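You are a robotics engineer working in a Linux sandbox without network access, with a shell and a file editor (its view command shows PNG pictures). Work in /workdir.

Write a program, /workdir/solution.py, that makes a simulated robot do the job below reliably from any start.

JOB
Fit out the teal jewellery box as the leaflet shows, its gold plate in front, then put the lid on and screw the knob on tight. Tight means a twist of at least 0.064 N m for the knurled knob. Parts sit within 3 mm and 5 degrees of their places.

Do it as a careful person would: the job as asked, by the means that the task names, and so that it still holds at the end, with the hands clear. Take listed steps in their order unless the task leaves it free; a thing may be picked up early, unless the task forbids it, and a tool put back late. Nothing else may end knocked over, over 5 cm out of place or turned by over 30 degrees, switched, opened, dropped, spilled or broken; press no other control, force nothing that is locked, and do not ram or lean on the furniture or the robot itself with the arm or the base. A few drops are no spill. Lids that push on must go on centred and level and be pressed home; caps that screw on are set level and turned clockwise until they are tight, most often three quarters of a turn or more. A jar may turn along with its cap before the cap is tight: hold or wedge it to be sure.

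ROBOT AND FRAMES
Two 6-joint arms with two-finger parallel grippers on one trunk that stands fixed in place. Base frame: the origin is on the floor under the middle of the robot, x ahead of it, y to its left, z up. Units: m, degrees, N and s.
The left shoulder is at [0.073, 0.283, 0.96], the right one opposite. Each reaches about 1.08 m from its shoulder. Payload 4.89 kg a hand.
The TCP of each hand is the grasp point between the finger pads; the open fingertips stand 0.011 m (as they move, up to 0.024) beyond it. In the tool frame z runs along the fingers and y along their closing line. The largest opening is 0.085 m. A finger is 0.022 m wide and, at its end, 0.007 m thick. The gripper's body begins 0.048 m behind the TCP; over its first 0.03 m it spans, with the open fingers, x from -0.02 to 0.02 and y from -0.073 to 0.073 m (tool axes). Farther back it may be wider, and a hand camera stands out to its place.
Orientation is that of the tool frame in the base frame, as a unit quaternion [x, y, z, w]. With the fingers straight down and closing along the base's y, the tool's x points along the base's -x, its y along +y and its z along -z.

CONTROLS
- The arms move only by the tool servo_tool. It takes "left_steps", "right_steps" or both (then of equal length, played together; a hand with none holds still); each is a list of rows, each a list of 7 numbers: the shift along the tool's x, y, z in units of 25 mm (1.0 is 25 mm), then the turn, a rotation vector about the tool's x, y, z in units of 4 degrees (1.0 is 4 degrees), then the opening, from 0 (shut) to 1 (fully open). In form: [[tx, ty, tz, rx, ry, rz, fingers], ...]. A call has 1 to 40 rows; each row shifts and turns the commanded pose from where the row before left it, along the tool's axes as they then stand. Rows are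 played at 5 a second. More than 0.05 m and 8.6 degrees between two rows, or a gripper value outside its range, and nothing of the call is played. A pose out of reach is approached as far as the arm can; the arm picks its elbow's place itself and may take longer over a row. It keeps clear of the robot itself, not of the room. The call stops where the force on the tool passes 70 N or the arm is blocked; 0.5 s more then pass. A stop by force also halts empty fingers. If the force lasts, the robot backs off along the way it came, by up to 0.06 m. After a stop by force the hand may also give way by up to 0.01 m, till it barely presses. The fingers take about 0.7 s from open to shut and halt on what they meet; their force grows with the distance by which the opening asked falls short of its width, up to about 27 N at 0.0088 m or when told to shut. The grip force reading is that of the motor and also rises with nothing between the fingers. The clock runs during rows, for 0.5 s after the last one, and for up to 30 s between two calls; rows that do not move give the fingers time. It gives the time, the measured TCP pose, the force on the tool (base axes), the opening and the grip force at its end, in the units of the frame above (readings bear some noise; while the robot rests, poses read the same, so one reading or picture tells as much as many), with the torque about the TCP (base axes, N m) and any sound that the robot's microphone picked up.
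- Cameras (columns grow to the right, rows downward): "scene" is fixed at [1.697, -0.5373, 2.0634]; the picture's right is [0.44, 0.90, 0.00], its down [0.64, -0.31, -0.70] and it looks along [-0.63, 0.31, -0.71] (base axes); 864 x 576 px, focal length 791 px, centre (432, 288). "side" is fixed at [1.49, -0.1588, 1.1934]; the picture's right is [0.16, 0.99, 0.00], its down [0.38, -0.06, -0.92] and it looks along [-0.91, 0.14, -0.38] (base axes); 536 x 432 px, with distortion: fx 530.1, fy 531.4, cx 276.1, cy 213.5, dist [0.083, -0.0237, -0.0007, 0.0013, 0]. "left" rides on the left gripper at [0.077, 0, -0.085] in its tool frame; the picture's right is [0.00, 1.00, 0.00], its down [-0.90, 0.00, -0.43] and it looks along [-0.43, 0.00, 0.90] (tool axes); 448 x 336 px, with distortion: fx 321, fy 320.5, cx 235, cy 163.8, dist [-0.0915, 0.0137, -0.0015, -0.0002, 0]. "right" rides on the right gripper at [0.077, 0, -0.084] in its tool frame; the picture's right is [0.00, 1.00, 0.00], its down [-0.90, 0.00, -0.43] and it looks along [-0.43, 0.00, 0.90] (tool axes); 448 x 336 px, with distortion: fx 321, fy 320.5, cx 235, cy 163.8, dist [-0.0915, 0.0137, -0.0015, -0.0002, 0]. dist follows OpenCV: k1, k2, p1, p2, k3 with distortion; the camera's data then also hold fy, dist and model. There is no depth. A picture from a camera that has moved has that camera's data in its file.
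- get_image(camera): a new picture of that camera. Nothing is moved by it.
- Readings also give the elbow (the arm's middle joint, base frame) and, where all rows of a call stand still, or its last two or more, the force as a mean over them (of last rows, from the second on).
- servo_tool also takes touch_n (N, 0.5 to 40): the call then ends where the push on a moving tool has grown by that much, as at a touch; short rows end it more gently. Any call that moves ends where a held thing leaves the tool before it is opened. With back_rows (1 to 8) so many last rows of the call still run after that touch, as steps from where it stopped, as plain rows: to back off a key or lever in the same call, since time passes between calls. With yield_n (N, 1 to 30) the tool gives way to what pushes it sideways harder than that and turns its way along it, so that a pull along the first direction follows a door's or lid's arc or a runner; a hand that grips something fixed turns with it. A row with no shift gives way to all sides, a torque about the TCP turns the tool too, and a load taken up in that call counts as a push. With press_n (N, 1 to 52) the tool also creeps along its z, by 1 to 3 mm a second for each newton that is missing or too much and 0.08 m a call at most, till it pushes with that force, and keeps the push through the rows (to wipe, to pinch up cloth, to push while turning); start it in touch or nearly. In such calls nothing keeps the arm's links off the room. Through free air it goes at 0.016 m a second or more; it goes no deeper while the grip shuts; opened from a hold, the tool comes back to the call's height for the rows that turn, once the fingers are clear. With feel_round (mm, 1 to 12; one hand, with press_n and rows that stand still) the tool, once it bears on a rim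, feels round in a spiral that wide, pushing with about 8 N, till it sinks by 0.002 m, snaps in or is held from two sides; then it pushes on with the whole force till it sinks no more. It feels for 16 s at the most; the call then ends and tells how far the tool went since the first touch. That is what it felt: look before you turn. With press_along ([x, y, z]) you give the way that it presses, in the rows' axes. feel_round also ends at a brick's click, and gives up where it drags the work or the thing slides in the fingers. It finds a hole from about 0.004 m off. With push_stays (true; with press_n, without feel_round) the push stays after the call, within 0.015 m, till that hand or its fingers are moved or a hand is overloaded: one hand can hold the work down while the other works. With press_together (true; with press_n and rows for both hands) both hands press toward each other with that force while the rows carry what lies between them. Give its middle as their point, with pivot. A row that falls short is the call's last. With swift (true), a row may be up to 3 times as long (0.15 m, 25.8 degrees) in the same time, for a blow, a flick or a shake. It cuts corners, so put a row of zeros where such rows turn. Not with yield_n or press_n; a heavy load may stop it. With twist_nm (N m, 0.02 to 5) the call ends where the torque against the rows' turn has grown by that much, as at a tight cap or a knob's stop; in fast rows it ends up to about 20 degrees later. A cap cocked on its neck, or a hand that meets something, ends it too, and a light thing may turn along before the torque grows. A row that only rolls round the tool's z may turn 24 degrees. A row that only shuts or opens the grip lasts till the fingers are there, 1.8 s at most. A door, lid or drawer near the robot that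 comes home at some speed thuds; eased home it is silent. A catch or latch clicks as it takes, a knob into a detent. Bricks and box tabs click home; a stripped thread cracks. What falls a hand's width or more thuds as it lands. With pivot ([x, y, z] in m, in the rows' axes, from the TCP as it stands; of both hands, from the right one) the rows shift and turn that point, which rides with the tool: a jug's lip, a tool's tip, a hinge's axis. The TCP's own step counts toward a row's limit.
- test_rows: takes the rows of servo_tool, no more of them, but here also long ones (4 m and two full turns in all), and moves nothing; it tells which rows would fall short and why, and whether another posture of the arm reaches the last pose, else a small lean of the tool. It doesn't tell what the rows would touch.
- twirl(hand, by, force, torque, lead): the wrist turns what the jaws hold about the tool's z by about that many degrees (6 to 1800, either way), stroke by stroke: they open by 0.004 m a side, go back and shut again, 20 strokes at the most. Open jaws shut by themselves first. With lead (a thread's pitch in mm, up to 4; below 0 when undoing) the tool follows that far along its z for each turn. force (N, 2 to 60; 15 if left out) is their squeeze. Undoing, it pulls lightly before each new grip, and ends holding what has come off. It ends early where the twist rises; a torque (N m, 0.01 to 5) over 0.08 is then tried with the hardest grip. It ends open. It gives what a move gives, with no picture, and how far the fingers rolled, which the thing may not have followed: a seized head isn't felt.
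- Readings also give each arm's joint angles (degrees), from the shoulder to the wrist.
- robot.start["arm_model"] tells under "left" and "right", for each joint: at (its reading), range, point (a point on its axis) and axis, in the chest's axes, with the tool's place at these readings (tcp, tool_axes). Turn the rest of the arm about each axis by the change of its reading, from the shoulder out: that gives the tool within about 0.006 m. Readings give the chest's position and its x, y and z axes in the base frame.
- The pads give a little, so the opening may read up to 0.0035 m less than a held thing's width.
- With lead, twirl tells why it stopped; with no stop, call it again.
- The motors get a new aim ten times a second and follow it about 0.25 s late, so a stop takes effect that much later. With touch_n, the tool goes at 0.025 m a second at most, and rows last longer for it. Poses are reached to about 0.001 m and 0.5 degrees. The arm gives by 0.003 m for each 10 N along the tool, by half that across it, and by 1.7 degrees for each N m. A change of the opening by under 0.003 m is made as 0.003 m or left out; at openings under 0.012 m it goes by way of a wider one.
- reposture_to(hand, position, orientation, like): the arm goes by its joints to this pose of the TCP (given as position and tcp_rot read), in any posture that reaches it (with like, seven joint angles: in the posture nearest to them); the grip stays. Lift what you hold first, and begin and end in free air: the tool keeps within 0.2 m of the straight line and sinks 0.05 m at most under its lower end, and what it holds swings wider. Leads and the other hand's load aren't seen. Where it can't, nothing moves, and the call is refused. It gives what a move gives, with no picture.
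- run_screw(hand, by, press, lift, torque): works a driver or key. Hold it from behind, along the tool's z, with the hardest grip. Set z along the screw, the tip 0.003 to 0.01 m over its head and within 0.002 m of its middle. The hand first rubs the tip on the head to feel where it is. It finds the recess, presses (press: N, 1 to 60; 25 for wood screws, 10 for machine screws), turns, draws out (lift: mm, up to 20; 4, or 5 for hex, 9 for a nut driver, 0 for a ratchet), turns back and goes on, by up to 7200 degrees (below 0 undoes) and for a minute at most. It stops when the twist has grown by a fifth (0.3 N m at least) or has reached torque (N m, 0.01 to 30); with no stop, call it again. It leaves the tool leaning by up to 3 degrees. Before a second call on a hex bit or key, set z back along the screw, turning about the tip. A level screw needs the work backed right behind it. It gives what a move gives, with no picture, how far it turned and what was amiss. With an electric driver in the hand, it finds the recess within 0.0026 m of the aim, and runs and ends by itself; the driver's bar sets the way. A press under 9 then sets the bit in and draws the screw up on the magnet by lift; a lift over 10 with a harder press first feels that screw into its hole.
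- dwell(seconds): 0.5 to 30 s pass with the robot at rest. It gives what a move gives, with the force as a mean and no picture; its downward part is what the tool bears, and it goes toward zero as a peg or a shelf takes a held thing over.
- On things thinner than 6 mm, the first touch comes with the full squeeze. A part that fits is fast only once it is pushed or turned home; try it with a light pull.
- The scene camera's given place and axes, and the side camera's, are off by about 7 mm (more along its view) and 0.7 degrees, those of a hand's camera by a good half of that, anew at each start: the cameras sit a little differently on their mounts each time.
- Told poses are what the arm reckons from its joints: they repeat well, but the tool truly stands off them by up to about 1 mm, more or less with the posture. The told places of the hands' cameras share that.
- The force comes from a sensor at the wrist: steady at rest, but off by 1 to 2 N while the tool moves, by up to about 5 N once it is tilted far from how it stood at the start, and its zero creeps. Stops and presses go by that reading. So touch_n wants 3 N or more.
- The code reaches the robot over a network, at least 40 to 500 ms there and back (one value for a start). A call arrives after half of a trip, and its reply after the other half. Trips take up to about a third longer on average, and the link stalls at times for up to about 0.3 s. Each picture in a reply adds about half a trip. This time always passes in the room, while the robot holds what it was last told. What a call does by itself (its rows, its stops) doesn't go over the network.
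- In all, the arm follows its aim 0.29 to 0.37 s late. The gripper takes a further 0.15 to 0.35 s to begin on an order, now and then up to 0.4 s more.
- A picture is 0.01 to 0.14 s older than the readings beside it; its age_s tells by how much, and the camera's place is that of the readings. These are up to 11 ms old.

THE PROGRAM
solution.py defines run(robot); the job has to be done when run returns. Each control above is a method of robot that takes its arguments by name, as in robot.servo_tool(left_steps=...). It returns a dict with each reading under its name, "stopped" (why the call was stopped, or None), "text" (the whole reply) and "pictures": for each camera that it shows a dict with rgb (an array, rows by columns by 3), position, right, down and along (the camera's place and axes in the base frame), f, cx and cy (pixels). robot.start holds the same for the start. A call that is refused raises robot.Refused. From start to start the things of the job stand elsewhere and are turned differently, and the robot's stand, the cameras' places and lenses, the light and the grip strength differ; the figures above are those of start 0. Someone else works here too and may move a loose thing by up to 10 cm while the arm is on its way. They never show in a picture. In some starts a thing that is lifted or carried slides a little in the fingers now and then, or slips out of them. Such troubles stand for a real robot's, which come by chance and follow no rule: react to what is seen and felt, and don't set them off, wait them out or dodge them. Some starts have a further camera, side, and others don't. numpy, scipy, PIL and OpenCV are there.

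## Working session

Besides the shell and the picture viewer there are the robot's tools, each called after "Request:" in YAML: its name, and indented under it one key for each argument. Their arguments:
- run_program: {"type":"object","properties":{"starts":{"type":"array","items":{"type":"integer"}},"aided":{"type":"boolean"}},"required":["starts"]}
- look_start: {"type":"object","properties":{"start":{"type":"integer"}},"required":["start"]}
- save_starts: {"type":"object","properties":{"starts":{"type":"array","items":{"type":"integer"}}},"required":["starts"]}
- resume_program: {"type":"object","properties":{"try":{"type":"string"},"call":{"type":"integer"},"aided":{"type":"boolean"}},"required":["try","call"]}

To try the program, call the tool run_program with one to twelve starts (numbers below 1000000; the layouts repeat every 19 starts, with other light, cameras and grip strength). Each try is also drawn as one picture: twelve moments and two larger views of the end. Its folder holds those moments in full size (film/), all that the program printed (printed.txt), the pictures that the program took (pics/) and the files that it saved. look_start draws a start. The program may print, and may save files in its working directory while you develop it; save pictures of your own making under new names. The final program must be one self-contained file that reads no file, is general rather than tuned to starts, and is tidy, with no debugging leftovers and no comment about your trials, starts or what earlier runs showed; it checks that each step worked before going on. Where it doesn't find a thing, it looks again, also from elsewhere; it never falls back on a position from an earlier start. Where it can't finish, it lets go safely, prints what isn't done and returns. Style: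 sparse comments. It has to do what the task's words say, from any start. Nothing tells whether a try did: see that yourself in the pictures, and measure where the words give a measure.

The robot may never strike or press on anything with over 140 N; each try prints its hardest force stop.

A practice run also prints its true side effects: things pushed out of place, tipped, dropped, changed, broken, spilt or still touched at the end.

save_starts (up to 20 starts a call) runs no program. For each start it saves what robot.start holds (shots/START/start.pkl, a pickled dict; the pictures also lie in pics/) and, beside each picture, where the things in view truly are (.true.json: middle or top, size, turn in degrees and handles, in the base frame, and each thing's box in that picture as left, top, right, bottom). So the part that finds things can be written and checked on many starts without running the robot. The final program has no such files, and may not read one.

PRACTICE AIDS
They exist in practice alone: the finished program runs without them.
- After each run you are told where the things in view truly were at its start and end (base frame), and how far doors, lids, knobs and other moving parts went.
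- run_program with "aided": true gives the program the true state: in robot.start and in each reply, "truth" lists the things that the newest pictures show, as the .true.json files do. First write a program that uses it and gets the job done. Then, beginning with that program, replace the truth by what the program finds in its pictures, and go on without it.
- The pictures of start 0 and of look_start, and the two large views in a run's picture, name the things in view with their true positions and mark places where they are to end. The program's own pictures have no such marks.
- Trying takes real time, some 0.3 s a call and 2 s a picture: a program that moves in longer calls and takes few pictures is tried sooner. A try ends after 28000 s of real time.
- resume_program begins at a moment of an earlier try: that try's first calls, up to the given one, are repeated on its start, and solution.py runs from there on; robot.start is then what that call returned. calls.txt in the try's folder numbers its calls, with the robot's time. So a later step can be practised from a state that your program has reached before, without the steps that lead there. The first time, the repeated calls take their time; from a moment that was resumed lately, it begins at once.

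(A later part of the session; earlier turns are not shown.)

```bash
cd /workdir && cat src/d_arm.py
```

```text
# ---------------------------------------------------------------- the arms

FULL_OPENING = 0.085
STILL = [0] * 6
BODY = bounds([block(40, 146, -78, -48), block(60, 50, -115, -68, x=72), block(84, 84, -290, -78)])


class Failed(Exception):
    """The job cannot be finished."""


class Mishap(Exception):
    """A step went wrong in a way that another look and another try may mend."""


def tip_reach(width):
    """How far the fingertips stand beyond the TCP."""
    return 0.0242 - 0.0133 * (max(width, 0) / FULL_OPENING) ** 2.6


def finger_blocks(width):
    tip, y = tip_reach(width) / MM, width / MM / 2
    return bounds([block(*sizes, 0, side * (y + sizes[1] / 2)) for side in (-1, 1) for sizes in (
        (22, 7, tip - 18, tip), (22, 15, tip - 42, tip - 18), (36, 32, tip - 65, tip - 42))])


@functools.lru_cache(None)
def hand_points(width):
    """Points all over the fingers, the gripper's body, the camera and the wrist."""
    points = []
    for (low, high), spacing in zip([*finger_blocks(width), *BODY], (4, 7, 14, 4, 7, 14, 25, 25, 50)):
        points += grid(*[np.linspace(a, b, int((b - a) / spacing / MM) + 2) for a, b in zip(low, high)])
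    return np.array(points)


def lean_of(T):
    return np.degrees(np.arccos(np.clip(-T[2, 2], -1, 1)))


def backed(T, distance):
    return T @ pose((0, 0, -distance))


def eased(distance, angle, step):
    """Shares of a move, in steps that suit one row and are shorter at both ends."""
    count = int(np.ceil(max(distance / step, angle / 7, 1e-3)))
    weights = np.ones(count) if count < 3 else np.array([0.3, 0.7] + [1] * (count - 2) + [0.7, 0.3])
    return np.cumsum(weights) / weights.sum()


class Arm:
    def __init__(self, robot, side):
        self.robot, self.side = robot, side
        self.reading = robot.start
        self.aim = self.pose
        self.opening = FULL_OPENING
        self.load = self.held = self.hold = None
        model = robot.start["arm_model"][side]
        real = [i for i, axis in enumerate(model["axis"]) if np.any(axis)]
        self.chest = pose(robot.start["chest position"], np.array(robot.start["chest axes"]).T)
        self.rest, self.limits, self.pivots, self.axes = (
            np.array(model[key], float)[real] for key in ("at", "range", "point", "axis"))
        self.axes /= np.linalg.norm(self.axes, axis=1)[:, None]
        self.rest_tool = pose(model["tcp"], Rotation.from_matrix(np.array(model["tool_axes"]).T).as_matrix())
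        self.base = apply(self.chest, self.pivots[0])

    def read(self, name):
        return self.reading[f"{self.side}_{name}"]

    @property
    def pose(self):
        return pose(self.read("position"), Rotation.from_quat(self.read("tcp_rot")).as_matrix())

    @property
    def width(self):
        return self.read("grip_width")

    @property
    def fingers(self):
        return Solid(finger_blocks(self.width), self.pose)

    @property
    def hand(self):
        return Solid(np.vstack([finger_blocks(self.width), BODY]), self.pose)

    def chain(self, q):
        """The tool's pose and each joint's axis and pivot at these angles."""
        moved, joints = self.chest, []
        for axis, pivot, angle in zip(self.axes, self.pivots, np.radians(q - self.rest)):
            joints.append((moved[:3, :3] @ axis, apply(moved, pivot)))
            R = rot(axis * angle)
            moved = moved @ pose(pivot - R @ pivot, R)
        return (moved @ self.rest_tool, *np.array(joints).transpose(1, 0, 2))

    def joints_for(self, T):
        """Joint angles for that tool pose in the arm's present kind of posture, or None."""
        q = self.rest.copy()
        for _ in range(30):
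            tool, axes, pivots = self.chain(q)
            miss = np.concatenate([T[:3, 3] - tool[:3, 3], rot_vec(T[:3, :3] @ tool[:3, :3].T)])
            if np.abs(miss).max() < 3e-4:
                q[-1] = wrap(q[-1])
                return q
            J = np.vstack([np.cross(axes, tool[:3, 3] - pivots).T, axes.T])
            step = np.degrees(J.T @ np.linalg.solve(J @ J.T + 1e-5 * np.eye(6), miss))
            step[:-1] *= min(1, 20 / (np.abs(step[:-1]).max() + 1e-9))
            q += step
            q[:-1] = np.clip(q[:-1], *self.limits[:-1].T)
        return None

    def posture(self, T, bend=12):
        """The same, but None also near a joint's limit or with less than that bend left in the elbow."""
        q = self.joints_for(T)
        room = np.array([5, 5, bend, 5, 5, 6])
        inside = q is not None and ((q > self.limits[:, 0] + room) & (q < self.limits[:, 1] - room)).all()
        return q if inside and 25 < q[4] < 155 else None

    def swing(self, A, B):
        """Poses between A and B along which the joints turn evenly."""
        a, b = self.joints_for(A), self.joints_for(B)
        if a is None or b is None:
            return []
        samples = [self.chain(a + (b - a) * s)[0] for s in np.linspace(0, 1, 9)]
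        distance, angle = 8 * np.max([gap(*pair) for pair in zip(samples, samples[1:])], 0)
        return [self.chain(a + (b - a) * s)[0] for s in eased(1.1 * distance, 1.1 * angle, 0.035)[:-1]]

    def play(self, rows, **options):
        """Plays the rows with the present opening; False if they were stopped."""
        rows = [[*map(float, row), float(self.opening / FULL_OPENING)] for row in rows]
        for first in range(0, len(rows), 40):
            self.reading = self.robot.servo_tool(**{f"{self.side}_steps": rows[first:first + 40]}, **options)
            if self.load:
                self.load.pose = self.pose @ self.held
                if self.width < 0.55 * self.hold.width or self.read("grasp_force") < 5:
                    name, self.load, self.aim = self.load.kind.name, None, self.pose
                    raise Mishap(f"the {name} has slipped out")
            if self.reading["stopped"]:
                return False
        return True

    def steer(self, targets, step, **options):
        """Goes straight from target to target; what the joints' play leaves over is taken out by the next move."""
        poses = [self.aim]
        for B in targets:
            A = poses[-1]
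            D = inv(A) @ B
            if np.any(np.array(gap(A, B)) > (0.02 * MM, 0.01)):
                poses += [nudge(A, s * np.append(D[:3, 3], rot_vec(D[:3, :3]))) for s in eased(*gap(A, B), step)]
        steps = [inv(A) @ B for A, B in zip(poses, poses[1:])]
        rows = [[*(D[:3, 3] / 0.025), *(np.degrees(rot_vec(D[:3, :3])) / 4)] for D in steps]
        done = self.play(rows + [STILL], **options)
        miss = inv(targets[-1]) @ self.pose
        done = done and np.linalg.norm(miss[:3, 3]) < 5 * MM
        self.aim = nudge(targets[-1], 0.6 * np.append(miss[:3, 3], rot_vec(miss[:3, :3]))) if done else self.pose
        return done

    def move(self, *targets):
        if not self.steer(targets, 0.035):
            raise Mishap(f"the {self.side} arm was stopped on its way")

    def meets(self, T, newtons):
        """Goes slowly toward T; True if a push of that size ends it sooner."""
        return not self.steer([T], 0.003, touch_n=float(newtons))

    def grip(self, width):
        self.opening = float(np.clip(width, 0, FULL_OPENING))
        self.play([STILL] * 2)

    def release(self):
        self.load = None
        self.grip(self.hold.width + 0.007)

    def withdraw(self, distance):
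        self.steer([backed(self.aim, distance)], 0.015)


# ---------------------------------------------------------------- ways to hold the things

class Grip:
    """The tool's pose on a thing; the hand may stop `slack` short of it."""

    def __init__(self, tool, width, opening, slack=0.0, cost=0.0):
        self.tool, self.width, self.opening, self.slack, self.cost = tool, width, opening, slack, cost


def grips_on(kind, frames, width, plays, depths, offsets, leans, slack):
    """Grips from above on the thing as it lies in each frame; sizes in mm, the first of each choice is the best."""
    found = []
    for R, (i, play), (j, depth), (k, offset), lean in itertools.product(
            frames, enumerate(plays), enumerate(depths), enumerate(offsets), leans):
        axes, side = ry(lean) @ DOWN, -1 if lean > 0 else 1
        top = kind.size[2] / 2 if abs(R[2, 2]) > 0.5 else kind.size[int(kind in DIVIDERS)] / 2
        corner = np.array([-offset - side * np.interp(abs(lean), (0, 20), (11, 3)), 0, top / MM - depth]) * MM
        tool = pose(kind.middle, R) @ pose(corner - axes @ [side * 11 * MM, 0, tip_reach(width * MM)], axes)
        found.append(Grip(tool, width * MM, (width + play) * MM, slack * MM, 25 * (i + j) + 8 * k))
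    return found


def frames(step, faces=(0,)):
    return [rz(turn) @ ry(face) for turn in range(0, 360, step) for face in faces]


LEANS = (0, 10, -10, 20, -20, 30, -30, 38, -38, 45, -45, 52, -52)
FACES = (0, 90, 180, 270)
EDGEWAYS = [rx(side) @ R for side in (90, -90) for R in frames(180)]
GRIPS = {
    LONG_DIVIDER: grips_on(LONG_DIVIDER, frames(180), 4, (12, 8), (14.5, 9), (12, 45), LEANS[:7], 3),
    SHORT_DIVIDER: grips_on(SHORT_DIVIDER, frames(180), 4, (12, 8), (14.5, 9), (-17, 20, 32), LEANS[:7], 3),
    LID: grips_on(LID, frames(10), 22, [18], [-2.5], [0], LEANS, 1.5),
    KNOB: grips_on(KNOB, frames(15, FACES), 24, (14, 8), [15.5], [0], LEANS, 3),
    **{kind: grips_on(kind, frames(90, FACES), 49.7, (14, 8), (25, 16, 8), [0], LEANS, 3) for kind in PADS},
}
EDGE_GRIPS = {
    LONG_DIVIDER: grips_on(LONG_DIVIDER, EDGEWAYS, 26, (12, 7), [8], (52, -52, 70, -70, 5, -5), LEANS[:5], 5.5),
    SHORT_DIVIDER: grips_on(SHORT_DIVIDER, EDGEWAYS, 26, (12, 7), [8], (36, -36, 22, -22, 44, -44), LEANS[:5], 5.5),
}
```

```bash
cd /workdir && cat src/e_job.py
```

```text
# ---------------------------------------------------------------- the table and what is on it

LOOSE_KINDS = {LID: 1, RACK: 1, RING_PAD: 2, PILLOW: 1, EARRING_PAD: 1, KNOB: 1}
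LEAFLET_HEIGHT, LEAFLET_SLOPE = 0.28, 0.3


def best(entries):
    return max(entries, key=lambda entry: entry[0], default=(0.0, None))


class Bench:
    """Knows where the things are, moves the arms between them and looks with the right hand's camera."""

    def __init__(self, robot):
        self.robot = robot
        self.arm, self.left = Arm(robot, "right"), Arm(robot, "left")
        self.camera = Camera()
        self.mount = inv(self.arm.pose) @ View(robot.start["pictures"]["right"], self.camera).told
        self.table, self.fence, self.area = TABLE_GUESS, np.inf, None
        self.box = None
        self.things, self.fitted = [], []

    def all(self, kind):
        return [thing for thing in self.things if thing.kind is kind]

    def others(self, thing):
        return [other for other in self.things if other is not thing] + [self.left.hand] * bool(self.left.load)

    def leaflet_room(self, points):
        """The leaflet stands beyond all the things, on the left, and leans away from them."""
        height = points[:, 2] - self.table
        return np.maximum(self.fence + LEAFLET_SLOPE * height - points[:, 1], height - LEAFLET_HEIGHT).min()

    def bulk(self, arm, T):
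        points = hand_points(arm.opening)
        return apply(T, np.vstack([points, apply(arm.held, arm.load.kind.corners)]) if arm.load else points)

    def lifted(self, arm, T):
        """T, raised till the hand and its load are above everything on the table."""
        tops = [thing.corners[:, 2].max() for thing in self.things if thing is not arm.load]
        return raised(T, max(0, max(tops + [self.table + 0.05]) + 0.018 - self.bulk(arm, T)[:, 2].min()))

    def cleared(self, arm, T):
        T = self.lifted(arm, T)
        return pose((0, min(0, self.leaflet_room(self.bulk(arm, T))), 0)) @ T

    def travel(self, arm, T):
        A, B = self.lifted(arm, arm.aim), self.lifted(arm, T)
        route = [self.cleared(arm, U) for U in arm.swing(A, B)]
        arm.move(A, *route, B, T)

    def parking(self, arm):
        """A place at the side, and the way to it above the leaflet."""
        height = self.table + LEAFLET_HEIGHT + 0.14
        side = np.sign(arm.base[1])
        return [pose((arm.base[0] + 0.3, arm.base[1] + side * 0.2, height), DOWN),
                pose((arm.base[0] + 0.4, side * 0.12, height), DOWN)]

    def park(self, arm):
        place, gate = self.parking(arm)
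        if gap(arm.aim, place)[0] > 0.02:
            if arm.aim[2, 3] < place[2, 3] - 0.02:
                self.travel(arm, gate)
            arm.move(*arm.swing(arm.aim, place), place)

    def call_left(self):
        self.park(self.arm)
        place, gate = self.parking(self.left)
        self.left.move(*self.left.swing(place, gate), gate)

    def picture(self):
        return View(self.robot.get_image(camera="right")["pictures"]["right"], self.camera, [self.arm.fingers])

    def viewpoint(self, point, distance, yaw, tilt):
        """A tool pose that has the point in the picture's middle, leaning outward as far as the reach needs."""
        outward = (point - self.arm.base)[:2] / np.linalg.norm((point - self.arm.base)[:2])
        for lean in range(0, 50, 5):
            R = rot(np.radians(lean) * np.array([outward[1], -outward[0], 0])) @ rz(yaw) @ ry(-tilt) @ DOWN
            T = self.cleared(self.arm, pose(point - R @ (self.mount[:3, 3] + distance * self.mount[:3, 2]), R))
            if self.arm.posture(T, 16) is not None:
                return T
        return None

    def look(self, *sights):
        """Pictures for all those sights (point, distance, yaw, tilt) that the arm can take up."""
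        self.arm.opening = FULL_OPENING
        views = []
        for point, *rest in sights:
            T = self.viewpoint(np.array(point, float), *rest)
            if T is not None:
                self.travel(self.arm, T)
                views.append(self.picture())
        return views

    def find_box(self, views):
        self.camera.white = np.median([view.table_colour() for view in views], axis=0)
        for view in views:
            view.balance()
        _, T = best(entry for view in views for entry in detect(view, BOX, self.table, 2, (0.02, 0.02, 0.03, 0, 0, 0.5)))
        if T is None:
            return
        middle, side = apply(T, UP * RIM), 90 + wrap(yaw_of(T), 180)
        close = self.look(*[(middle + rz(yaw) @ [ahead, 0, 0], distance, yaw, tilt) for yaw, tilt, distance, ahead in (
            (-40, 0, 0.25, 0), (20, 22, 0.23, 0), (side, 8, 0.23, 0.01), (90, -12, 0.26, -0.02), (160, 0, 0.25, 0))])
        T, share = calibrate(close + [view for view in views if in_sight(view, BOX, T) > 0.7], self.camera, T)
        note('   box', _fmt(T), round(share, 2))
        if share > 0.5:
            self.box, self.table = Thing(BOX, T), T[2, 3]
        return close

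    def gather(self, views, kind):
        """Poses of all things of that kind in the pictures, the surest first."""
        found = sorted((entry for view in views for entry in detect(view, kind, self.table)), key=lambda e: -e[0])
        sure = []
        for _, T in distinct(found, 8, lambda a, b: gap(a[1], b[1])[0] < 0.6 * kind.size[1]):
            seeing = [view for view in views if in_sight(view, kind, T) > 0.7]
            sure += [best_turn(seeing, kind, T)] if seeing else []
        note('   ', kind.name, [float(round(score, 2)) for score, T in sure])
        return [T for score, T in sorted(sure, key=lambda entry: -entry[0]) if score > 0.4]

    def face_box(self, views):
        """Turns the box's frame so that the gold plate is in front."""
        side = 90 + wrap(yaw_of(self.box.pose), 180)
        for yaw in (side, side - 40, side + 40, side - 180, None):
            vote = plate_in_front(views, self.box.pose, self.others(self.box))
            note('   plate', vote)
            if vote is not None and abs(vote) > 0.5:
                self.box.pose = self.box.pose @ pose(R=rz(180 * (vote < 0)))
                return
            if yaw is not None:
                views = self.look((self.box.centre + rz(yaw) @ [-0.05, 0, 0], 0.22, yaw, 15))
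        raise Failed("the box's gold plate was not found")

    def survey(self):
        views, close = [], []
        for shift in (0.0, 0.07, -0.07):
            views = self.look(*[((x + shift, y + shift / 2, self.table), 0.45, 15 + 400 * shift, -10) for x, y in (
                (0.42, -0.1), (0.42, 0.1), (0.65, 0.12), (0.65, -0.1), (0.87, -0.1), (0.87, 0.12))])
            close = close if self.box else self.find_box(views)
            for kind, count in LOOSE_KINDS.items():
                if self.box and len(self.all(kind)) < count:
                    for T in self.gather(views, kind):
                        if len(self.all(kind)) < count and all(gap(T, twin.pose)[0] > 0.04 for twin in self.all(kind)):
                            self.things.append(Thing(kind, T))
            missing = [kind.name for kind, count in LOOSE_KINDS.items() if len(self.all(kind)) < count]
            if not missing:
                break
        else:
            raise Failed("not found: " + ", ".join(missing if self.box else ["box"]))
        self.things.append(self.box)
        for kind, y in zip((SHORT_DIVIDER, SHORT_DIVIDER, LONG_DIVIDER), GROOVES):
            self.things.append(Thing(kind, self.all(RACK)[0].pose @ pose(np.array([0, y, GROOVE_FLOOR]) * MM)))
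        corners = np.vstack([thing.corners[:, :2] for thing in self.things])
        self.area, self.fence = cv2.convexHull(corners.astype(np.float32)), corners[:, 1].max() + 0.035
        self.face_box(views + close)

    def shift(self, thing, T):
        """Notes a new pose; what sits in the thing or is fitted to it goes along."""
        group = [thing]
        if thing is self.box or thing in self.fitted:
            group = [self.box, *self.fitted]
        elif thing.kind is RACK:
            group += [other for other in self.things if other.kind in DIVIDERS and thing.distance(other.pose[:3, 3]) < MM]
        change = T @ inv(thing.pose)
        for member in group:
            member.pose = change @ member.pose

    def refit(self, thing, view):
        """Brings the thing's pose up to date from a close picture."""
        level = thing.pose[2, 2] > 0.9999
        freedom = (0.003, 0.003, 0, 0, 0, 0.03) if level else (0.0015, 0.0015, 0.0015, 0.02, 0.02, 0.02)
        hidden = [other for other in self.others(thing) if not (thing in self.fitted and other in (self.box, *self.fitted))]
        T, share = fit([view], thing.kind.model, thing.pose, freedom, hidden=hidden)
        colour = view.shows(thing.kind.colour, apply(T, thing.kind.core), hidden)
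        note('   refit', thing.kind.name, _fmt(inv(thing.pose) @ T), round(share, 2), np.round(colour.mean(), 2) if len(colour) else None)
        if thing.kind in (RING_PAD, PILLOW): note('   turns', [float(round(best_fit([view], thing.kind, [turned(thing.kind, T, rz(a))], freedom, hidden, 3 * MM)[0], 2)) for a in (0, 90)])
        if share < 0.45 or thing.kind in PADS and colour.sum() < 0.5 * len(colour):
            raise Mishap(f"the {thing.kind.name} is not where it was")
        self.shift(thing, T)

    def follow(self, host):
        """Looks for the box, the rack or the fitted lid where it was and round about."""
        kind, hidden = host.kind, [thing for thing in self.things if thing.kind in (LID, *PADS) and thing is not host]
        hidden = [thing for thing in hidden if thing not in self.fitted]
        views = self.look((host.centre, 0.36, 0, -10), (host.centre, 0.36, 90, -10))
        if views:
            starts = [host.pose] + [T @ pose(R=rz(180 * (T[:2, 0] @ host.pose[:2, 0] < 0)))
                                    for T in patches(views, kind, host.centre, 0.2, [host.pose[2, 3]], 3)]
            share, T = best(fit(views, kind.model, T, (0.02, 0.02, 0, 0, 0, 0.3), (16, 11, 7, 4, 2.5), hidden)[::-1]
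                            for T in starts)
            note('   follow', kind.name, _fmt(inv(host.pose) @ T), round(share, 2))
            if share > 0.55:
                self.shift(host, T)

    def settled(self, kind, T):
        """T, made plain where the thing's shape or a nearly level stand allows it."""
        if kind is PILLOW and T[2, 2] < 0 or kind in DIVIDERS and T[2, 2] < -0.8:
            T = turned(kind, T, rx(180))
        if kind is KNOB:
            T = T @ pose(R=rz(np.degrees(np.arctan2(T[2, 1], T[2, 0]))))
        axis = np.abs(T[2, :3]).argmax()
        up = T[:3, axis] * np.sign(T[2, axis])
        level = turned(kind, T, rot(T[:3, :3].T @ np.cross(up, UP)))
        height = apply(level, kind.corners)[:, 2].min() - self.table
        if up[2] > np.cos(np.radians(8 if kind in (KNOB, *PADS) else 2.5)) and abs(height) < 3 * MM:
            return raised(level, -height)
        return T

    def locate(self, thing):
        """Looks for a loose thing from all sides: where it last was, then all over the table."""
        kind, known = thing.kind, self.others(thing)
        spots = [np.array([x, y, self.table + 0.02]) for x in np.arange(0.3, 1.1, 0.18) for y in (-0.18, 0, 0.18)]
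        spots.sort(key=lambda spot: np.linalg.norm(spot - thing.centre))
        fallback = (0.0, None)
        for spot in [np.append(thing.centre[:2], self.table + 0.02)] + spots:
            for _ in range(2):
                distance = 0.33 if kind is LID else 0.27
                views = self.look(*[(spot, distance, yaw, 6) for yaw in (-100, -10, 80, 170)])
                score, T = recognise(views, kind, spot, self.table, known) if len(views) > 1 else (0.0, None)
                note('   locate', kind.name, np.round(spot, 3), round(score, 2), None if T is None else _fmt(T))
                if score < 0.3 or np.linalg.norm(apply(T, kind.middle)[:2] - spot[:2]) < 0.06:
                    break
                spot = np.append(apply(T, kind.middle)[:2], spot[2])
            fallback = best([fallback, (score, T)])
            if score > (0.65 if kind in DIVIDERS else 0.45):
                break
        if fallback[0] < 0.35:
            raise Failed(f"the {kind.name} is lost")
        thing.pose = self.settled(kind, fallback[1])
```

```bash
cd /workdir && cat src/f_job.py
```

```text
# ---------------------------------------------------------------- the job

def seat(x, y, z, turn=0):
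    return pose((x * CELL, y * CELL, z), rz(turn))


STEPS = [
    (LONG_DIVIDER, seat(0, 0, FLOOR)),
    (SHORT_DIVIDER, seat(-0.5, 0, FLOOR, 90)),
    (SHORT_DIVIDER, seat(0.5, 0, FLOOR, 90)),
    (RING_PAD, seat(-1, 0.5, FLOOR)),
    (RING_PAD, seat(-1, -0.5, FLOOR)),
    (PILLOW, seat(0, -0.5, FLOOR)),
    (EARRING_PAD, seat(1, 0.5, FLOOR)),
    (LID, seat(0, 0, LEDGE)),
    (KNOB, seat(0, 0, LEDGE + BOSS_TOP)),
]
TRIES = 14
MOST_LEAN = 56


def shortfall(grip, goal, floor):
    """How far above the goal a thing has to be let go for the fingers to stay above that height."""
    return max(0, floor + 1.5 * MM - Solid(finger_blocks(grip.width), goal @ grip.tool).corners[:, 2].min())


class Job(Bench):

    # ---- planning

    def strain(self, arm, thing, T, grip, opening):
        """How awkward that tool pose is; infinite where it is out of reach or the hand would touch something."""
        points = apply(backed(T, max(0, grip.slack - 3 * MM) * 2.2), np.vstack([hand_points(opening), hand_points(grip.width)]))
        low = points[points[:, 2] < T[2, 3] + 0.12]
        rooms = np.array([other.distance(low).min() for other in self.others(thing)
                          if np.linalg.norm(other.pose[:3, 3] - T[:3, 3]) < 0.3] + [1])
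        if min(rooms.min(), points[:, 2].min() - self.table) < 0.8 * MM:
            return np.inf
        q = arm.posture(T, 8)
        if q is None or arm.posture(raised(backed(T, 0.01), 0.05), 5) is None:
            return np.inf
        joints = arm.chain(q)[2][2:]
        links = np.vstack([np.linspace(a, b, 6) for a, b in zip(joints, joints[1:])]) + (0, 0.05, -0.05)
        leaflet = self.leaflet_room(np.vstack([points, links]))
        return (lean_of(T) / 2 + 15 * np.maximum(0, 1 - rooms / 0.012).sum() + 1000 * max(0, 0.01 - leaflet)
                + 2 * T[1, 0] + max(0, abs(q[-1]) - 150))

    def plan(self, arm, thing, grips, goals, floor):
        """The least awkward grip that takes the thing to one of the goals (cost, pose), and that goal; or None."""
        pairs = []
        for grip in grips:
            lean = lean_of(thing.pose @ grip.tool)
            if lean < MOST_LEAN:
                ends = [(grip.cost + extra, lean_of(goal @ grip.tool), goal) for extra, goal in goals]
                pairs += [(cost + (lean + end) / 2, cost, grip, goal) for cost, end, goal in ends if end < MOST_LEAN]

        @functools.lru_cache(None)
        def taking(grip):
            return 0 if arm.load else self.strain(arm, thing, thing.pose @ grip.tool, grip, grip.opening)

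        choice, bound, tried = None, np.inf, 0
        for rough, cost, grip, goal in sorted(pairs, key=lambda pair: pair[0]):
            if rough > bound or tried > (60 if choice else 1500):
                break
            if cost + taking(grip) < bound:
                tried += 1
                end = raised(goal, shortfall(grip, goal, floor)) @ grip.tool
                cost += taking(grip) + self.strain(arm, thing, end, grip, grip.width + 0.007)
                if cost < bound:
                    choice, bound = (grip, goal), cost
        note('   plan', arm.side, len(pairs), tried, '%.0f' % bound, choice and (choice[0].cost, _fmt(choice[0].tool), round(lean_of(thing.pose @ choice[0].tool)), _fmt(choice[1])))
        return choice

    def spots(self, thing):
        """Roomy places on the table within easy reach of the right arm, each with a cost."""
        radius = np.linalg.norm(thing.kind.size[:2]) / 2
        points = np.array(grid(np.arange(0.3, 1.0, 0.02), np.arange(-0.3, 0.35, 0.02), [self.table]))
        inside = np.array([cv2.pointPolygonTest(self.area, (x, y), True) for x, y, _ in points])
        reach = np.linalg.norm((points - self.arm.base)[:, :2], axis=1)
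        room = np.minimum(clearance(self.others(thing), points + 0.01 * UP), self.fence - 0.03 - points[:, 1])
        cost = (500 * np.maximum(0, radius + 0.05 - room) + 300 * np.maximum(0, radius + 0.03 - inside)
                + 150 * np.maximum(0, abs(reach - 0.65) - 0.1) + 20 * np.linalg.norm(points - thing.centre, axis=1))
        ranked = [(cost[i], points[i]) for i in cost.argsort() if inside[i] > 0.02 and reach[i] < 0.96]
        return distinct(ranked, 6, lambda a, b: np.linalg.norm(a[1] - b[1]) < 0.05)

    def places(self, thing):
        """Poses for the thing on those places; the nearer to upright, the better."""
        kind, found = thing.kind, []
        faces = [np.eye(3)] + [rx(90), rx(-90)] * (kind is not LID) + [ry(90), ry(-90), rx(180)] * (kind in (KNOB, *PADS))
        for (cost, spot), yaw, face in itertools.product(self.spots(thing), range(0, 360, 30), faces):
            T = pose(spot, rz(yaw)) @ turned(kind, np.eye(4), face)
            T = raised(T, self.table - apply(T, kind.corners)[:, 2].min())
            if clearance(self.others(thing), apply(T, kind.skin[::3])).min() > 0.01:
                found.append((cost + 150 * (1 - face[2, 2]), T))
        return found

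    # ---- taking and putting down

    def pick(self, arm, thing, grip):
        arm.opening = grip.opening
        self.travel(arm, backed(thing.pose @ grip.tool, 0.05))
        if arm is self.arm:
            self.refit(thing, self.picture())
        T = thing.pose @ grip.tool
        arm.move(backed(T, 0.028))
        if arm.meets(T, 6):
            if apply(inv(arm.pose), T[:3, 3])[2] > grip.slack:
                raise Mishap(f"the fingers met something at the {thing.kind.name}")
            arm.withdraw(0.8 * MM)
        held = pose(apply(inv(arm.pose), T[:3, 3]) * (1, 0, 1)) @ inv(grip.tool)
        arm.grip(0)
        if abs(arm.width - grip.width) > min(2.5 * MM, 0.45 * grip.width):
            arm.grip(grip.opening)
            raise Mishap(f"the {thing.kind.name} is not in the grip")
        arm.load, arm.held, arm.hold = thing, held, grip
        if arm is self.arm and self.left.load:
            self.left.load = None
            self.left.grip(0.045)
            self.left.withdraw(0.08)
            self.park(self.left)
        arm.move(raised(arm.aim, 0.015), self.lifted(arm, raised(arm.aim, 0.015)))

    def put_down(self, arm, goal):
        T = goal @ inv(arm.held)
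        self.travel(arm, raised(T, 0.02))
        arm.meets(raised(T, -0.002), 5)
        arm.release()
        arm.withdraw(0.04)

    def stage(self, thing):
        """Sets the thing down where and how it can be taken better."""
        places = self.places(thing)
        for arm in (self.arm, self.left):
            plan = self.plan(arm, thing, GRIPS[thing.kind], places, self.table)
            if plan:
                if arm is self.left:
                    self.call_left()
                self.pick(arm, thing, plan[0])
                self.put_down(arm, plan[1])
                self.park(self.left)
                return
        raise Mishap(f"there is no way to take the {thing.kind.name}")

    def offer(self, thing):
        """The left hand takes a fallen divider by its edges and holds it out to the right hand; False if it can't."""
        stations = [(cost + abs(yaw) / 4, pose(spot + 0.1 * UP, rz(yaw) @ rx(50) @ rz(turn)))
                    for cost, spot in self.spots(thing) for yaw in (-20, 0, 20) for turn in (0, 180)]
        plan = self.plan(self.left, thing, EDGE_GRIPS[thing.kind], stations, self.table)
        if plan:
            self.call_left()
            self.pick(self.left, thing, plan[0])
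            self.travel(self.left, plan[1] @ inv(self.left.held))
        return bool(plan)

    def fetch(self, thing, seat):
        """Takes the thing so that it can go to its seat; gives that seat, or its like, in the box's frame."""
        kind = thing.kind
        grips = [grip for grip in GRIPS[kind] if kind is not KNOB or lean_of(grip.tool) < 1]
        floor = self.table + RIM * (kind in PADS)
        for _ in range(5):
            goals = [(0, self.box.pose @ seat @ pose(R=rz(turn))) for turn in range(0, 360, max(kind.period, 90))]
            plan = self.plan(self.arm, thing, grips, goals, floor)
            if plan:
                self.pick(self.arm, thing, plan[0])
                return inv(self.box.pose) @ plan[1]
            if self.left.load:
                break
            if kind not in DIVIDERS or not self.offer(thing):
                self.stage(thing)
                self.locate(thing)
        raise Mishap(f"the {kind.name} cannot be taken")

    # ---- fitting

    def check_load(self, view):
        """Finds how the thing sits in the fingers now."""
        arm, kind = self.arm, self.arm.load.kind
        closing = np.abs(arm.held[1, :3])
        freedom = np.concatenate([0.003 * (1 - closing) + 0.0003, 0.05 * closing + 0.004])
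        if kind is LID:
            freedom = (0.002, 0.002, 0.002, 0.02, 0.02, 0.05)
        T, share = fit([view], kind.model, arm.load.pose, freedom, (20, 14, 10, 6, 4, 2.5, 2.5))
        note('   load', _fmt(inv(arm.load.pose) @ T), round(share, 2))
        distance, angle = gap(T, arm.load.pose)
        if share > 0.5 and (kind is LID or distance > 1.5 * MM or angle > 4):
            arm.held = inv(arm.pose) @ T

    def level_on_rim(self, seat):
        """Sets the divider on the nearest wall, which levels it in the fingers and tells how deep it sits in them."""
        arm = self.arm
        x, y = (0, -57.5 * MM) if arm.load.kind is LONG_DIVIDER else (np.sign(seat[0, 3]) * 85.5 * MM, 0)
        T = self.box.pose @ pose((x, y, RIM), seat[:3, :3]) @ inv(arm.held)
        arm.move(raised(T, 0.015))
        if not arm.meets(raised(T, -0.008), 7):
            raise Mishap("the box's rim was not felt")
        slid = arm.pose[2, 3] - T[2, 3]
        note('   slid %.1f' % (slid * 1000))
        arm.held = inv(raised(T, slid)) @ T @ arm.held
        arm.move(raised(T, slid + 0.015))

    def slot_in(self, seat, aside):
        """Dips one end of the divider in, slides it against the wall, levels and lowers it; False if it catches."""
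        arm, goal = self.arm, self.box.pose @ seat
        half, end, depth = arm.load.kind.size[0] / 2, np.sign(arm.held[0, 0]), RIM - FLOOR

        def tool(dip, slide, height):
            corner = pose((end * half, 0, 0))
            tilt = pose((end * slide * MM, 0, height), ry(end * np.degrees(dip * MM / (2 * half))))
            return goal @ pose(aside) @ corner @ tilt @ inv(corner) @ inv(arm.held)

        def above():
            note('     ', _fmt(inv(goal) @ arm.load.pose), arm.read('ft_force'), arm.read('moment'))
            return arm.load.pose[2, 3] - goal[2, 3]

        arm.move(tool(9, -2.5, depth + 0.006))
        arm.move(tool(9, -2.5, depth + 0.003))
        caught = arm.meets(tool(9, -2.5, depth - 0.0045), 4)
        above()
        if not caught:
            arm.steer([tool(9, 1.8, depth - 0.0045)], 0.002)
            above()
            arm.meets(tool(0, 1.4, depth - 0.005), 5)
            above()
            arm.meets(tool(0, 1.0, -0.002), 6)
        if above() < 0.015:
            return True
        arm.move(raised(arm.aim, depth + 0.015 - above()))
        return False

    def insert_divider(self, seat):
        arm = self.arm
        for x, y in ((0, 0), (-2, 0), (0, 0.8), (0, -0.8), (2, 0), (-2, 1.2), (-2, -1.2)):
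            self.level_on_rim(seat)
            arm.move(raised(self.box.pose @ seat, RIM - FLOOR + 0.015) @ inv(arm.held))
            view = self.picture()
            self.refit(self.box, view)
            T, share = fit([view], arm.load.kind.ends, arm.load.pose, (0.004, 0.0003, 0, 0, 0, 0), (14, 10, 6, 4, 2.5))
            note('   end', _fmt(inv(arm.load.pose) @ T), round(share, 2))
            if share > 0.7 and gap(T, arm.load.pose)[0] > 1.8 * MM:
                arm.held = arm.held @ pose(apply(inv(arm.load.pose), T[:3, 3]) * (1, 0, 0))
            if self.slot_in(seat, np.array([x * np.sign(arm.held[0, 0]), y, 0]) * MM):
                return
        raise Mishap(f"the {arm.load.kind.name} does not go in")

    def peck_in(self, seat):
        """Lowers the thing, and again a little aside each time that it lands on an edge."""
        arm, goal, depth = self.arm, self.box.pose @ seat, RIM - seat[2, 3]
        floor = self.table + RIM * (arm.load.kind in PADS)
        stop = shortfall(Grip(inv(arm.held), arm.hold.width, 0), goal, floor) or -0.002
        arm.move(raised(goal, depth + 0.006) @ inv(arm.held))
        for x, y in [(0, 0), (1, 0), (-1, 0), (0, 1), (0, -1), (1, 1), (-1, -1), (1, -1), (-1, 1),
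                     (2.2, 0), (-2.2, 0), (0, 2.2), (0, -2.2)]:
            T = goal @ pose((x * MM, y * MM, 0)) @ inv(arm.held)
            arm.move(raised(T, depth + 0.003))
            arm.meets(raised(T, stop), 5)
            note('   peck', x, y, _fmt(inv(goal) @ arm.load.pose))
            if arm.pose[2, 3] - T[2, 3] < depth - 0.004:
                return
        raise Mishap(f"the {arm.load.kind.name} does not go in")

    def insert(self, thing, seat):
        arm = self.arm
        seat = self.fetch(thing, seat)
        if thing.kind is KNOB:
            return self.set_on_stud()
        self.travel(arm, raised(self.box.pose @ seat, RIM - seat[2, 3] + 0.015) @ inv(arm.held))
        view = self.picture()
        if thing.kind is not LID:
            self.refit(self.box, view)
        if thing.kind in DIVIDERS:
            self.insert_divider(seat)
        else:
            self.check_load(view)
            self.peck_in(seat)
        arm.release()
        thing.pose = self.box.pose @ seat
        arm.withdraw(0.035)

    def press_home(self, thing, seat):
        """Presses on the thing's top with shut fingers; how high they stop tells whether it is home."""
        arm = self.arm
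        top = apply(self.box.pose @ seat, UP * (thing.kind.blocks[:, 1, 2].max() + tip_reach(0)))
        T = pose(top, rz(self.bearing(top) + np.clip(-arm.joints_for(arm.aim)[-1], -120, 120)) @ DOWN)
        arm.opening = 0.0
        self.travel(arm, raised(T, 0.025))
        for newtons in (20, 40) if thing.kind is LID else (8, 20):
            arm.meets(raised(T, -0.005 - newtons * 0.3 * MM), newtons)
            above = arm.pose[2, 3] - top[2]
            note('   press %.1f' % (above * 1000))
            arm.withdraw(0.003)
            if not 1.2 * MM < above < 0.02:
                break
        arm.withdraw(0.025)
        if not -3.5 * MM < above < 2 * MM:
            raise Mishap(f"the {thing.kind.name} is not home")

    def sits(self, thing, seat):
        T = inv(self.box.pose @ seat) @ thing.pose
        height = 7 * MM if thing.kind is KNOB else 4.5 * MM
        return (np.linalg.norm(T[:2, 3]) < 3 * MM and abs(T[2, 3]) < height and T[2, 2] > np.cos(np.radians(9))
                and abs(wrap(yaw_of(T), thing.kind.period)) < 5)

    def inspect(self, thing, seat):
        """Checks in a picture that the thing is in its seat, the right way round."""
        kind = thing.kind
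        hidden = [] if kind is LID else self.others(thing)
        views = self.look((thing.centre, 0.24, 90 + wrap(yaw_of(self.box.pose), 180), -8))
        if kind is not LID:
            self.refit(self.box, views[0])
        turns = [0, 90] if kind is RING_PAD else [0]
        starts = [self.box.pose @ seat @ pose(R=rz(turn)) for turn in turns]
        score, thing.pose = best_fit(views, kind, starts, (0.002, 0.002, 0, 0, 0, 0.05), hidden, 3 * MM)
        note('   inspect', _fmt(inv(starts[0]) @ thing.pose), round(score, 2))
        if score < (0.15 if kind is PILLOW else 0.35) or not self.sits(thing, seat):
            self.locate(thing)
            if not self.sits(thing, seat):
                raise Mishap(f"the {kind.name} is not in its seat")

    # ---- the knob

    def bearing(self, point):
        return np.degrees(np.arctan2(*(point - self.arm.base)[1::-1]))

    def knob_grip(self):
        """The tool round the knob on its stud, with the wrist wound back for a long stroke."""
        boss = apply(self.all(LID)[0].pose, UP * BOSS_TOP)
        return pose(boss + UP * (tip_reach(0.024) + 5.5 * MM), rz(self.bearing(boss) + 110) @ DOWN)

    def set_on_stud(self):
        arm, lid = self.arm, self.all(LID)[0]

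        def tool(height):
            R = self.knob_grip()[:3, :3]
            return pose(apply(lid.pose, UP * (BOSS_TOP + height)) - R @ arm.held[:3, 3], R)

        self.travel(arm, tool(0.02))
        view = self.picture()
        self.check_load(view)
        self.refit(lid, view)
        if lean_of(arm.held) > 8:
            raise Mishap("the knob is cocked in the fingers")
        arm.move(tool(0.015))
        if not arm.meets(tool(-0.004), 4):
            raise Mishap("the stud was not felt")
        note('   knob at', _fmt(inv(lid.pose) @ arm.load.pose))
        arm.load = None

    def twist(self):
        readings = []
        for _ in range(2):
            self.arm.play([STILL])
            readings.append(self.arm.read("moment")[2])
        return np.mean(readings)

    def screw(self):
        """Turns the knob stroke by stroke till the twist that the fingers let go of shows that it is tight."""
        arm = self.arm
        for _ in range(14):
            if arm.opening > 0:
                T = self.knob_grip()
                if gap(arm.aim, T)[0] > 0.012:
                    arm.opening = 0.038
                    self.travel(arm, raised(T, 0.03))
                    if arm.meets(T, 6):
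                        raise Mishap("the fingers met something at the knob")
                else:
                    arm.move(*arm.swing(arm.aim, T), T)
                arm.grip(0)
            if abs(arm.width - 0.0245) > 0.002:
                arm.grip(0.036)
                raise Mishap("the knob is not on its stud")
            zero = self.twist()
            if not arm.play([[0, 0, 0, 0, 0, 1.5]] * 40, press_n=4.0, twist_nm=0.07):
                for _ in range(8):
                    arm.play([STILL] * 2 + [[0, 0, 0, 0, 0, 0.5]] * 2 + [STILL] * 2, press_n=5.0)
                    if arm.read("moment")[2] > zero + 0.12:
                        break
            arm.aim = arm.pose
            twist = self.twist()
            arm.grip(0.036)
            twist -= self.twist()
            note('   twist %.3f' % twist)
            if twist > 0.09:
                arm.withdraw(0.03)
                return
        raise Mishap("the knob does not get tight")

    # ---- the whole

    def free_hands(self):
        """Puts down what is held, or lets it go as low as can be, and takes the hands away."""
        for arm in (self.left, self.arm):
            try:
                if arm.load:
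                    hold = Grip(inv(arm.held), arm.hold.width, arm.hold.opening)
                    plan = self.plan(arm, arm.load, [hold], self.places(arm.load), self.table)
                    if plan:
                        self.put_down(arm, plan[1])
                    else:
                        arm.meets(raised(arm.aim, -0.15), 5)
                        arm.release()
            except Mishap:
                if arm.load:
                    arm.release()
            if arm.aim[2, 3] < self.table + 0.12:
                arm.withdraw(0.04)
        self.park(self.left)

    def take_stock(self, thing):
        self.free_hands()
        self.follow(self.all(LID)[0] if thing.kind is KNOB else self.box)
        if thing.kind in DIVIDERS:
            self.follow(self.all(RACK)[0])
        self.locate(thing)

    def install(self, thing, seat):
        placed = False
        for attempt in range(TRIES):
            try:
                note('=====', thing.kind.name, attempt, _fmt(thing.pose))
                if attempt:
                    self.take_stock(thing)
                    placed = self.sits(thing, seat) and (thing.kind is KNOB or not placed)
                if not placed:
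                    self.insert(thing, seat)
                if thing.kind is KNOB:
                    self.screw()
                self.press_home(thing, seat)
                if thing.kind is not KNOB:
                    self.inspect(thing, seat)
                self.fitted.append(thing)
                return
            except Mishap as mishap:
                note('MISHAP', mishap)
                trouble = mishap
        raise Failed(str(trouble))

    def do(self):
        self.left.move(raised(self.left.aim, max(0.05, self.parking(self.left)[0][2, 3] - self.left.aim[2, 3])))
        self.park(self.left)
        self.survey()
        for kind, place in STEPS:
            self.install(next(thing for thing in self.all(kind) if thing not in self.fitted), place)


def run(robot):
    job = Job(robot)
    try:
        job.do()
    except (Failed, Mishap, robot.Refused) as trouble:
        print(f"Stopped: {trouble}. Not fitted:", ", ".join(kind.name for kind, _ in STEPS[len(job.fitted):]))
    try:
        job.free_hands()
        job.park(job.arm)
    except (Mishap, robot.Refused) as trouble:
        print(f"The hands may not be clear: {trouble}.")
```

```bash
cd /workdir && cat tmp/hook.py; cat tmp/lg.sh; cat tmp/replay.py; cat tmp/t_end.py; cat tmp/dev.py; cat tmp/x_data.py; ls runs | tail -20
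```

```text
import pickle as _pk, traceback as _tb, time as _time
_LOG=[];_VIEWS=[];_txt=open('dev.txt','w')
def note(*a):
    print(*a,file=_txt);_txt.flush()
def _fmt(T): return '(%.1f %.1f %.1f | %s)'%(*(T[:3,3]*1000),' '.join('%.1f'%v for v in Rotation.from_matrix(T[:3,:3]).as_euler('xyz',degrees=True)))
class _R:
    def __init__(s,r): s.r=r;s.start=r.start;s.Refused=r.Refused;s.n=0
    def __getattr__(s,k):
        f=getattr(s.r,k)
        def g(**a):
            o=f(**a);s.n+=1
            _LOG.append((k,a,o))
            if k=='get_image': note(f'#{s.n} pic',a['camera'])
            elif k!='test_rows':
                h='left' if 'left_steps' in a or a.get('hand')=='left' else 'right'
                opt={x:y for x,y in a.items() if not x.endswith('steps')}
                extra=[l for l in o['text'].split('\n') if not l.startswith(('left_','right_','chest','time_s','right joints','left joints'))]
                note(f'#{s.n} t={o["time_s"]} {h[0]} {k[:5]} n={len(a.get(h+"_steps",[]))}',opt or '',o[h+'_position'],'F',o[h+'_ft_force'],'M',o[h+'_moment'],'w',o[h+'_grip_width'],o[h+'_grasp_force'],' | '.join(extra)[:300])
            if 'truth' in o: _track(s,o)
            return o
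        return g
_last={}
def _track(s,o):
    seen={}
    for t in o['truth']:
        seen[t['name']]=i=seen.get(t['name'],0)+1
        key=(t['name'],i);c=np.array(t['centre']);now=(c,t.get('yaw',0),t.get('tilt',0))
        old=_last.get(key)
        if old is not None and (np.abs(old[0]-c).max()>0.0015 or abs(wrap(old[1]-now[1]))>1.5 or abs(old[2]-now[2])>1.5):
            rel=''
            for h in ('left','right'):
              if h+'_position' in o:
                P=pose(o[h+'_position'],Rotation.from_quat(o[h+'_tcp_rot']).as_matrix());q=apply(inv(P),c)*1000
                if np.linalg.norm(q)<80: rel='in %s %s'%(h,np.round(q))
            note('      T',*key,t['centre'],now[1],'tilt',now[2],rel);_last[key]=now
        if old is None: _last[key]=now
_run=run
def run(robot):
    r=_R(robot);t0=_time.process_time()
    try: _dev(r) if '_dev' in globals() else _run(r)
    except Exception: print(_tb.format_exc()[-400:]);note(_tb.format_exc())
    finally:
        note('cpu',_time.process_time()-t0)
        _pk.dump((robot.start,_LOG),open('log.pkl','wb'))
#!/bin/bash
grep -vE "^#|^      T" /workdir/runs/$1/dev.txt | sed 's/np.float64//g; s/-0\.0\b/0/g; s/\b0\.0\b/0/g' | cut -c1-${2:-130}
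exec(open('/workdir/tmp/dev.py').read())
def note(*a): print(*a)
def _fmt(T): return '(%.1f %.1f %.1f | %s)'%(*(T[:3,3]*1000),' '.join('%.1f'%v for v in Rotation.from_matrix(T[:3,:3]).as_euler('xyz',degrees=True)))
class Replay:
    class Refused(Exception): pass
    def __init__(s,run):
        s.start,s.log=pickle.load(open(f'/workdir/runs/{run}/log.pkl','rb'));s.i=0
    def __getattr__(s,k):
        def g(**a):
            kk,aa,o=s.log[s.i];s.i+=1
            assert kk==k,(s.i,kk,k)
            return o
        return g
exec(open('/workdir/tmp/replay.py').read())
class Stop(Exception): pass
ims=[]
def note(*a): pass
for run_ in sys.argv[1:]:
    r=Replay(run_);job=Job(r)
    rec=[]
    def slot(self,seat,aside):
        o=[l for l in r.log[:r.i] if l[0]=='get_image'][-1][2]
        rec.append(View(o['pictures']['right'],job.camera,[job.arm.fingers]));raise Stop
    Job.slot_in=slot
    try: job.do()
    except Stop: pass
    v=rec[0];arm=job.arm
    print(run_,np.round(job.camera.error[:3]*1000,1),np.round(np.degrees(job.camera.error[3:]),2))
    im=draw(v,arm.load.kind.ends,arm.load.pose,(),4,reach=6);im=draw(v,BOX.model,job.box.pose,[arm.load],4,im)
    e=np.sign(arm.held[0,0]);u,w=v.project(apply(arm.load.pose,[e*0.085,0,0.026])).astype(int)
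    ims.append(np.pad(im,((400,400),(0,0),(0,0)))[4*w+400-100:4*w+400+800,4*u-200:4*u+200])
    vs=[View(l[2]['pictures']['right'],job.camera) for l in r.log[:r.i] if l[0]=='get_image'][6:11]
    g=[]
    for v in vs[1:3]:
      for e in (1,):
        u,w=v.project(apply(job.box.pose,[e*0.084,0,0.032])).astype(int)
        g.append(cv2.resize(np.pad(v.raw.astype(np.uint8),((25,25),(25,25),(0,0)))[w:w+50,u:u+50],(400,400),interpolation=cv2.INTER_CUBIC))
    ims.append(np.vstack(g))
mont(ims,'/workdir/tmp/a.png',4,1)
import sys,pickle,glob
sys.path.insert(0,'/workdir/tmp')
from mont import mont
src=''.join(open(f).read() for f in sorted(glob.glob('/workdir/src/*.py')))
exec(compile(src,'/workdir/tmp/all.py','exec')); open('/workdir/tmp/all.py','w').write(src)
def draw(view,model,T,hidden=(),k=2,im=None,reach=3):
    if im is None: im=cv2.resize(view.raw.astype(np.uint8),None,fx=k,fy=k,interpolation=cv2.INTER_CUBIC)
    m=Marks(view,model,T,reach,hidden)
    for uv,a in zip(m.uv,m.agreement()):
        cv2.circle(im,tuple(np.round(((uv+0.5)*k-0.5)*4).astype(int)),4,(0,255,0) if a>0.5 else (255,0,0),-1,cv2.LINE_AA,2)
    return im
NAMES={LID:'teal box lid',KNOB:'knurled knob'}
_S=[]
def _dev(robot):
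    job=Job(robot);job.park_left_arm();job.survey();arm=job.arm
    job.fence = max(thing.solid[:, 1].max() for thing in job.things) + 0.035
    rng=np.random.default_rng(int(job.box.pose[0,3]*1e6))
    def truths(kind):
        o=robot.get_image(camera='scene')
        return [t for t in o['truth'] if t['name']==NAMES.get(kind,kind.name)]
    def drop(thing,seat,f,tilt=0):
        note('=====',thing.kind.name)
        seats=[seat@pose(R=rz(t)) for t in range(0,360,max(thing.kind.period,90))]
        grip,goal=job.plan(thing,[job.box.pose@S for S in seats],job.box)
        try: job.pick(thing,grip)
        except Mishap as e: note('MISHAP',e);job.load=None;arm.move(raised(arm.aim,0.08));return
        A=arm.aim;B=job.lifted(goal@inv(job.held))
        B=pose(B[:3,3]+np.append(rng.normal(0,0.012,2),0),B[:3,:3])
        ps=arm.path(A,B,0.02);k=max(1,int(f*len(ps)))
        E=ps[k-1]
        if tilt:
            E=raised(E,0.01)@pose(R=ry(tilt)); arm.move(E)
        else: arm.move(E)
        p=apply(arm.pose@job.held,UP*thing.kind.size[2]/2)
        arm.grip(0.085);job.load=None
        arm.move(raised(arm.aim,0.07))
        views=[];p[2]=job.table+0.02
        def look(p,yaw):
            v=job.look(p,0.27,yaw)
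            if v is None: return []
            o=_LOG[-1][2];views.append((o['pictures']['right'],v.blind))
            return [t for t in o['truth'] if t['name']==NAMES.get(thing.kind,thing.kind.name)]
        c=look(p,-100)
        others=[apply(o.pose,UP*o.kind.size[2]/2) for o in job.all(thing.kind) if o is not thing]
        pickt=lambda c:[t for t in c if all(np.linalg.norm(k-t['centre'])>0.012 for k in others)]
        t=pickt(c)
        if t: p[:2]=np.array(t[0]['centre'][:2])+rng.normal(0,0.012,2)
        for yaw in (-10,80,170): t=pickt(look(p,yaw)) or t
        note('SAMPLE',t)
        _S.append(dict(kind=thing.kind.name,views=views,error=job.camera.error,white=job.camera.white,table=job.table,spot=p,truth=t,fence=job.fence,
            things=[(o.kind.name,o.pose,getattr(o,'rough',False)) for o in job.things if o is not thing]))
        _pk.dump(_S,open('samples.pkl','wb'))
        if t: thing.pose=pose(np.array(t[0]['centre'])-UP*thing.kind.size[2]/2,rz(t[0].get('yaw',0)))
        thing.rough=True
        print(thing.kind.name,[(x['centre'][2],x.get('tilt')) for x in t],end='; ')
    places = [(LONG_DIVIDER, 0, 0, 0), (SHORT_DIVIDER, -0.5, 0, 90), (SHORT_DIVIDER, 0.5, 0, 90),
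              (RING_PAD, -1, 0.5, 0), (RING_PAD, -1, -0.5, 0), (PILLOW, 0, -0.5, 0), (EARRING_PAD, 1, 0.5, 0)]
    seats=[pose((x*CELL,y*CELL,FLOOR),rz(t)) for k,x,y,t in places]
    ts=[]
    for k,*_ in places: ts.append(next(t for t in job.all(k) if t not in ts))
    lid,knob=job.all(LID)[0],job.all(KNOB)[0]
    mode=SCRIPT(job)
    U=rng.uniform
    if mode=='A':
        drop(ts[1],seats[1],U(0.1,0.25));drop(ts[0],seats[0],U(0.7,0.95));drop(ts[2],seats[2],U(0.4,0.6))
        drop(knob,pose(UP*0.06),0.2,50)
        for i in (3,5,6): drop(ts[i],seats[i],0.15,rng.choice([-50,50]))
    if mode=='B':
        drop(ts[0],seats[0],U(0.1,0.3));drop(ts[1],seats[1],U(0.85,1.0));drop(ts[2],seats[2],U(0.5,0.7))
        for i in (3,5,6): drop(ts[i],seats[i],U(0.6,0.8),0)
        drop(knob,pose(UP*0.06),0.5,0)
    if mode=='C':
        job.install(ts[0],seats[0]);drop(ts[1],seats[1],U(0.8,1.0));drop(ts[2],seats[2],U(0.2,0.4))
        drop(lid,pose(UP*LEDGE),U(0.3,0.6));drop(knob,pose(UP*0.06),U(0.8,1.0),0)
    if mode=='D':
        for i in range(3): job.install(ts[i],seats[i])
        for i in (3,6,5,4): drop(ts[i],seats[i],U(0.75,1.0),0)
        drop(knob,pose(UP*0.06),0.3,-50)
        drop(lid,pose(UP*LEDGE),U(0.5,0.7))
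def SCRIPT(job):
    p=job.box.pose[:2,3]
    table={'A':[(0.648,0.017),(0.616,0.037)],'B':[(0.602,0.058),(0.62,0.015)],'C':[(0.666,0.125),(0.628,0.073)],'D':[(0.614,0.106),(0.668,0.023)]}
    return min((np.linalg.norm(p-q),k) for k,v in table.items() for q in v)[1]
019_start11
019_start12
019_start13
019_start8
019_start9
020_start10
020_start11
020_start12
020_start3
020_start4
020_start5
020_start7
020_start8
021_start12
022_start0
022_start1
022_start10
022_start13
022_start6
022_start9
```

```bash
cd /workdir && tmp/lg.sh 022_start9 170 | tail -12; tmp/lg.sh 022_start0 170 | tail -12; tmp/lg.sh 022_start1 170 | tail -14
```

```text
    self.insert(thing, seat)
    ~~~~~~~~~~~^^^^^^^^^^^^^
  File "solution.py", line 1474, in insert
    seat = self.fetch(thing, seat)
  File "solution.py", line 1373, in fetch
    plan = self.plan(self.arm, thing, grips, goals, floor)
  File "solution.py", line 1282, in plan
    note('   plan', arm.side, len(pairs), tried, round(bound), choice and (choice[0].cost, _fmt(choice[0].tool), round(lean_of(thing.pose @ choice[0].tool)), _fmt(choice[
                                                 ~~~~~^^^^^^^
OverflowError: cannot convert float infinity to integer

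cpu 20.145055112999998
    self.insert(thing, seat)
    ~~~~~~~~~~~^^^^^^^^^^^^^
  File "solution.py", line 1474, in insert
    seat = self.fetch(thing, seat)
  File "solution.py", line 1373, in fetch
    plan = self.plan(self.arm, thing, grips, goals, floor)
  File "solution.py", line 1282, in plan
    note('   plan', arm.side, len(pairs), tried, round(bound), choice and (choice[0].cost, _fmt(choice[0].tool), round(lean_of(thing.pose @ choice[0].tool)), _fmt(choice[
                                                 ~~~~~^^^^^^^
OverflowError: cannot convert float infinity to integer

cpu 22.618842943
    ~~~~~~~~~~~~^^^^^^^^^^^^^^^^^^^^^^^^^^^^^^^^^^^^^^^^^^^^^^^^^^^^^^^^^^^^^^^^^^^^^^^^^^^^
  File "solution.py", line 1636, in install
    self.insert(thing, seat)
    ~~~~~~~~~~~^^^^^^^^^^^^^
  File "solution.py", line 1474, in insert
    seat = self.fetch(thing, seat)
  File "solution.py", line 1373, in fetch
    plan = self.plan(self.arm, thing, grips, goals, floor)
  File "solution.py", line 1282, in plan
    note('   plan', arm.side, len(pairs), tried, round(bound), choice and (choice[0].cost, _fmt(choice[0].tool), round(lean_of(thing.pose @ choice[0].tool)), _fmt(choice[
                                                 ~~~~~^^^^^^^
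OverflowError: cannot convert float infinity to integer

cpu 34.778528189000006
```

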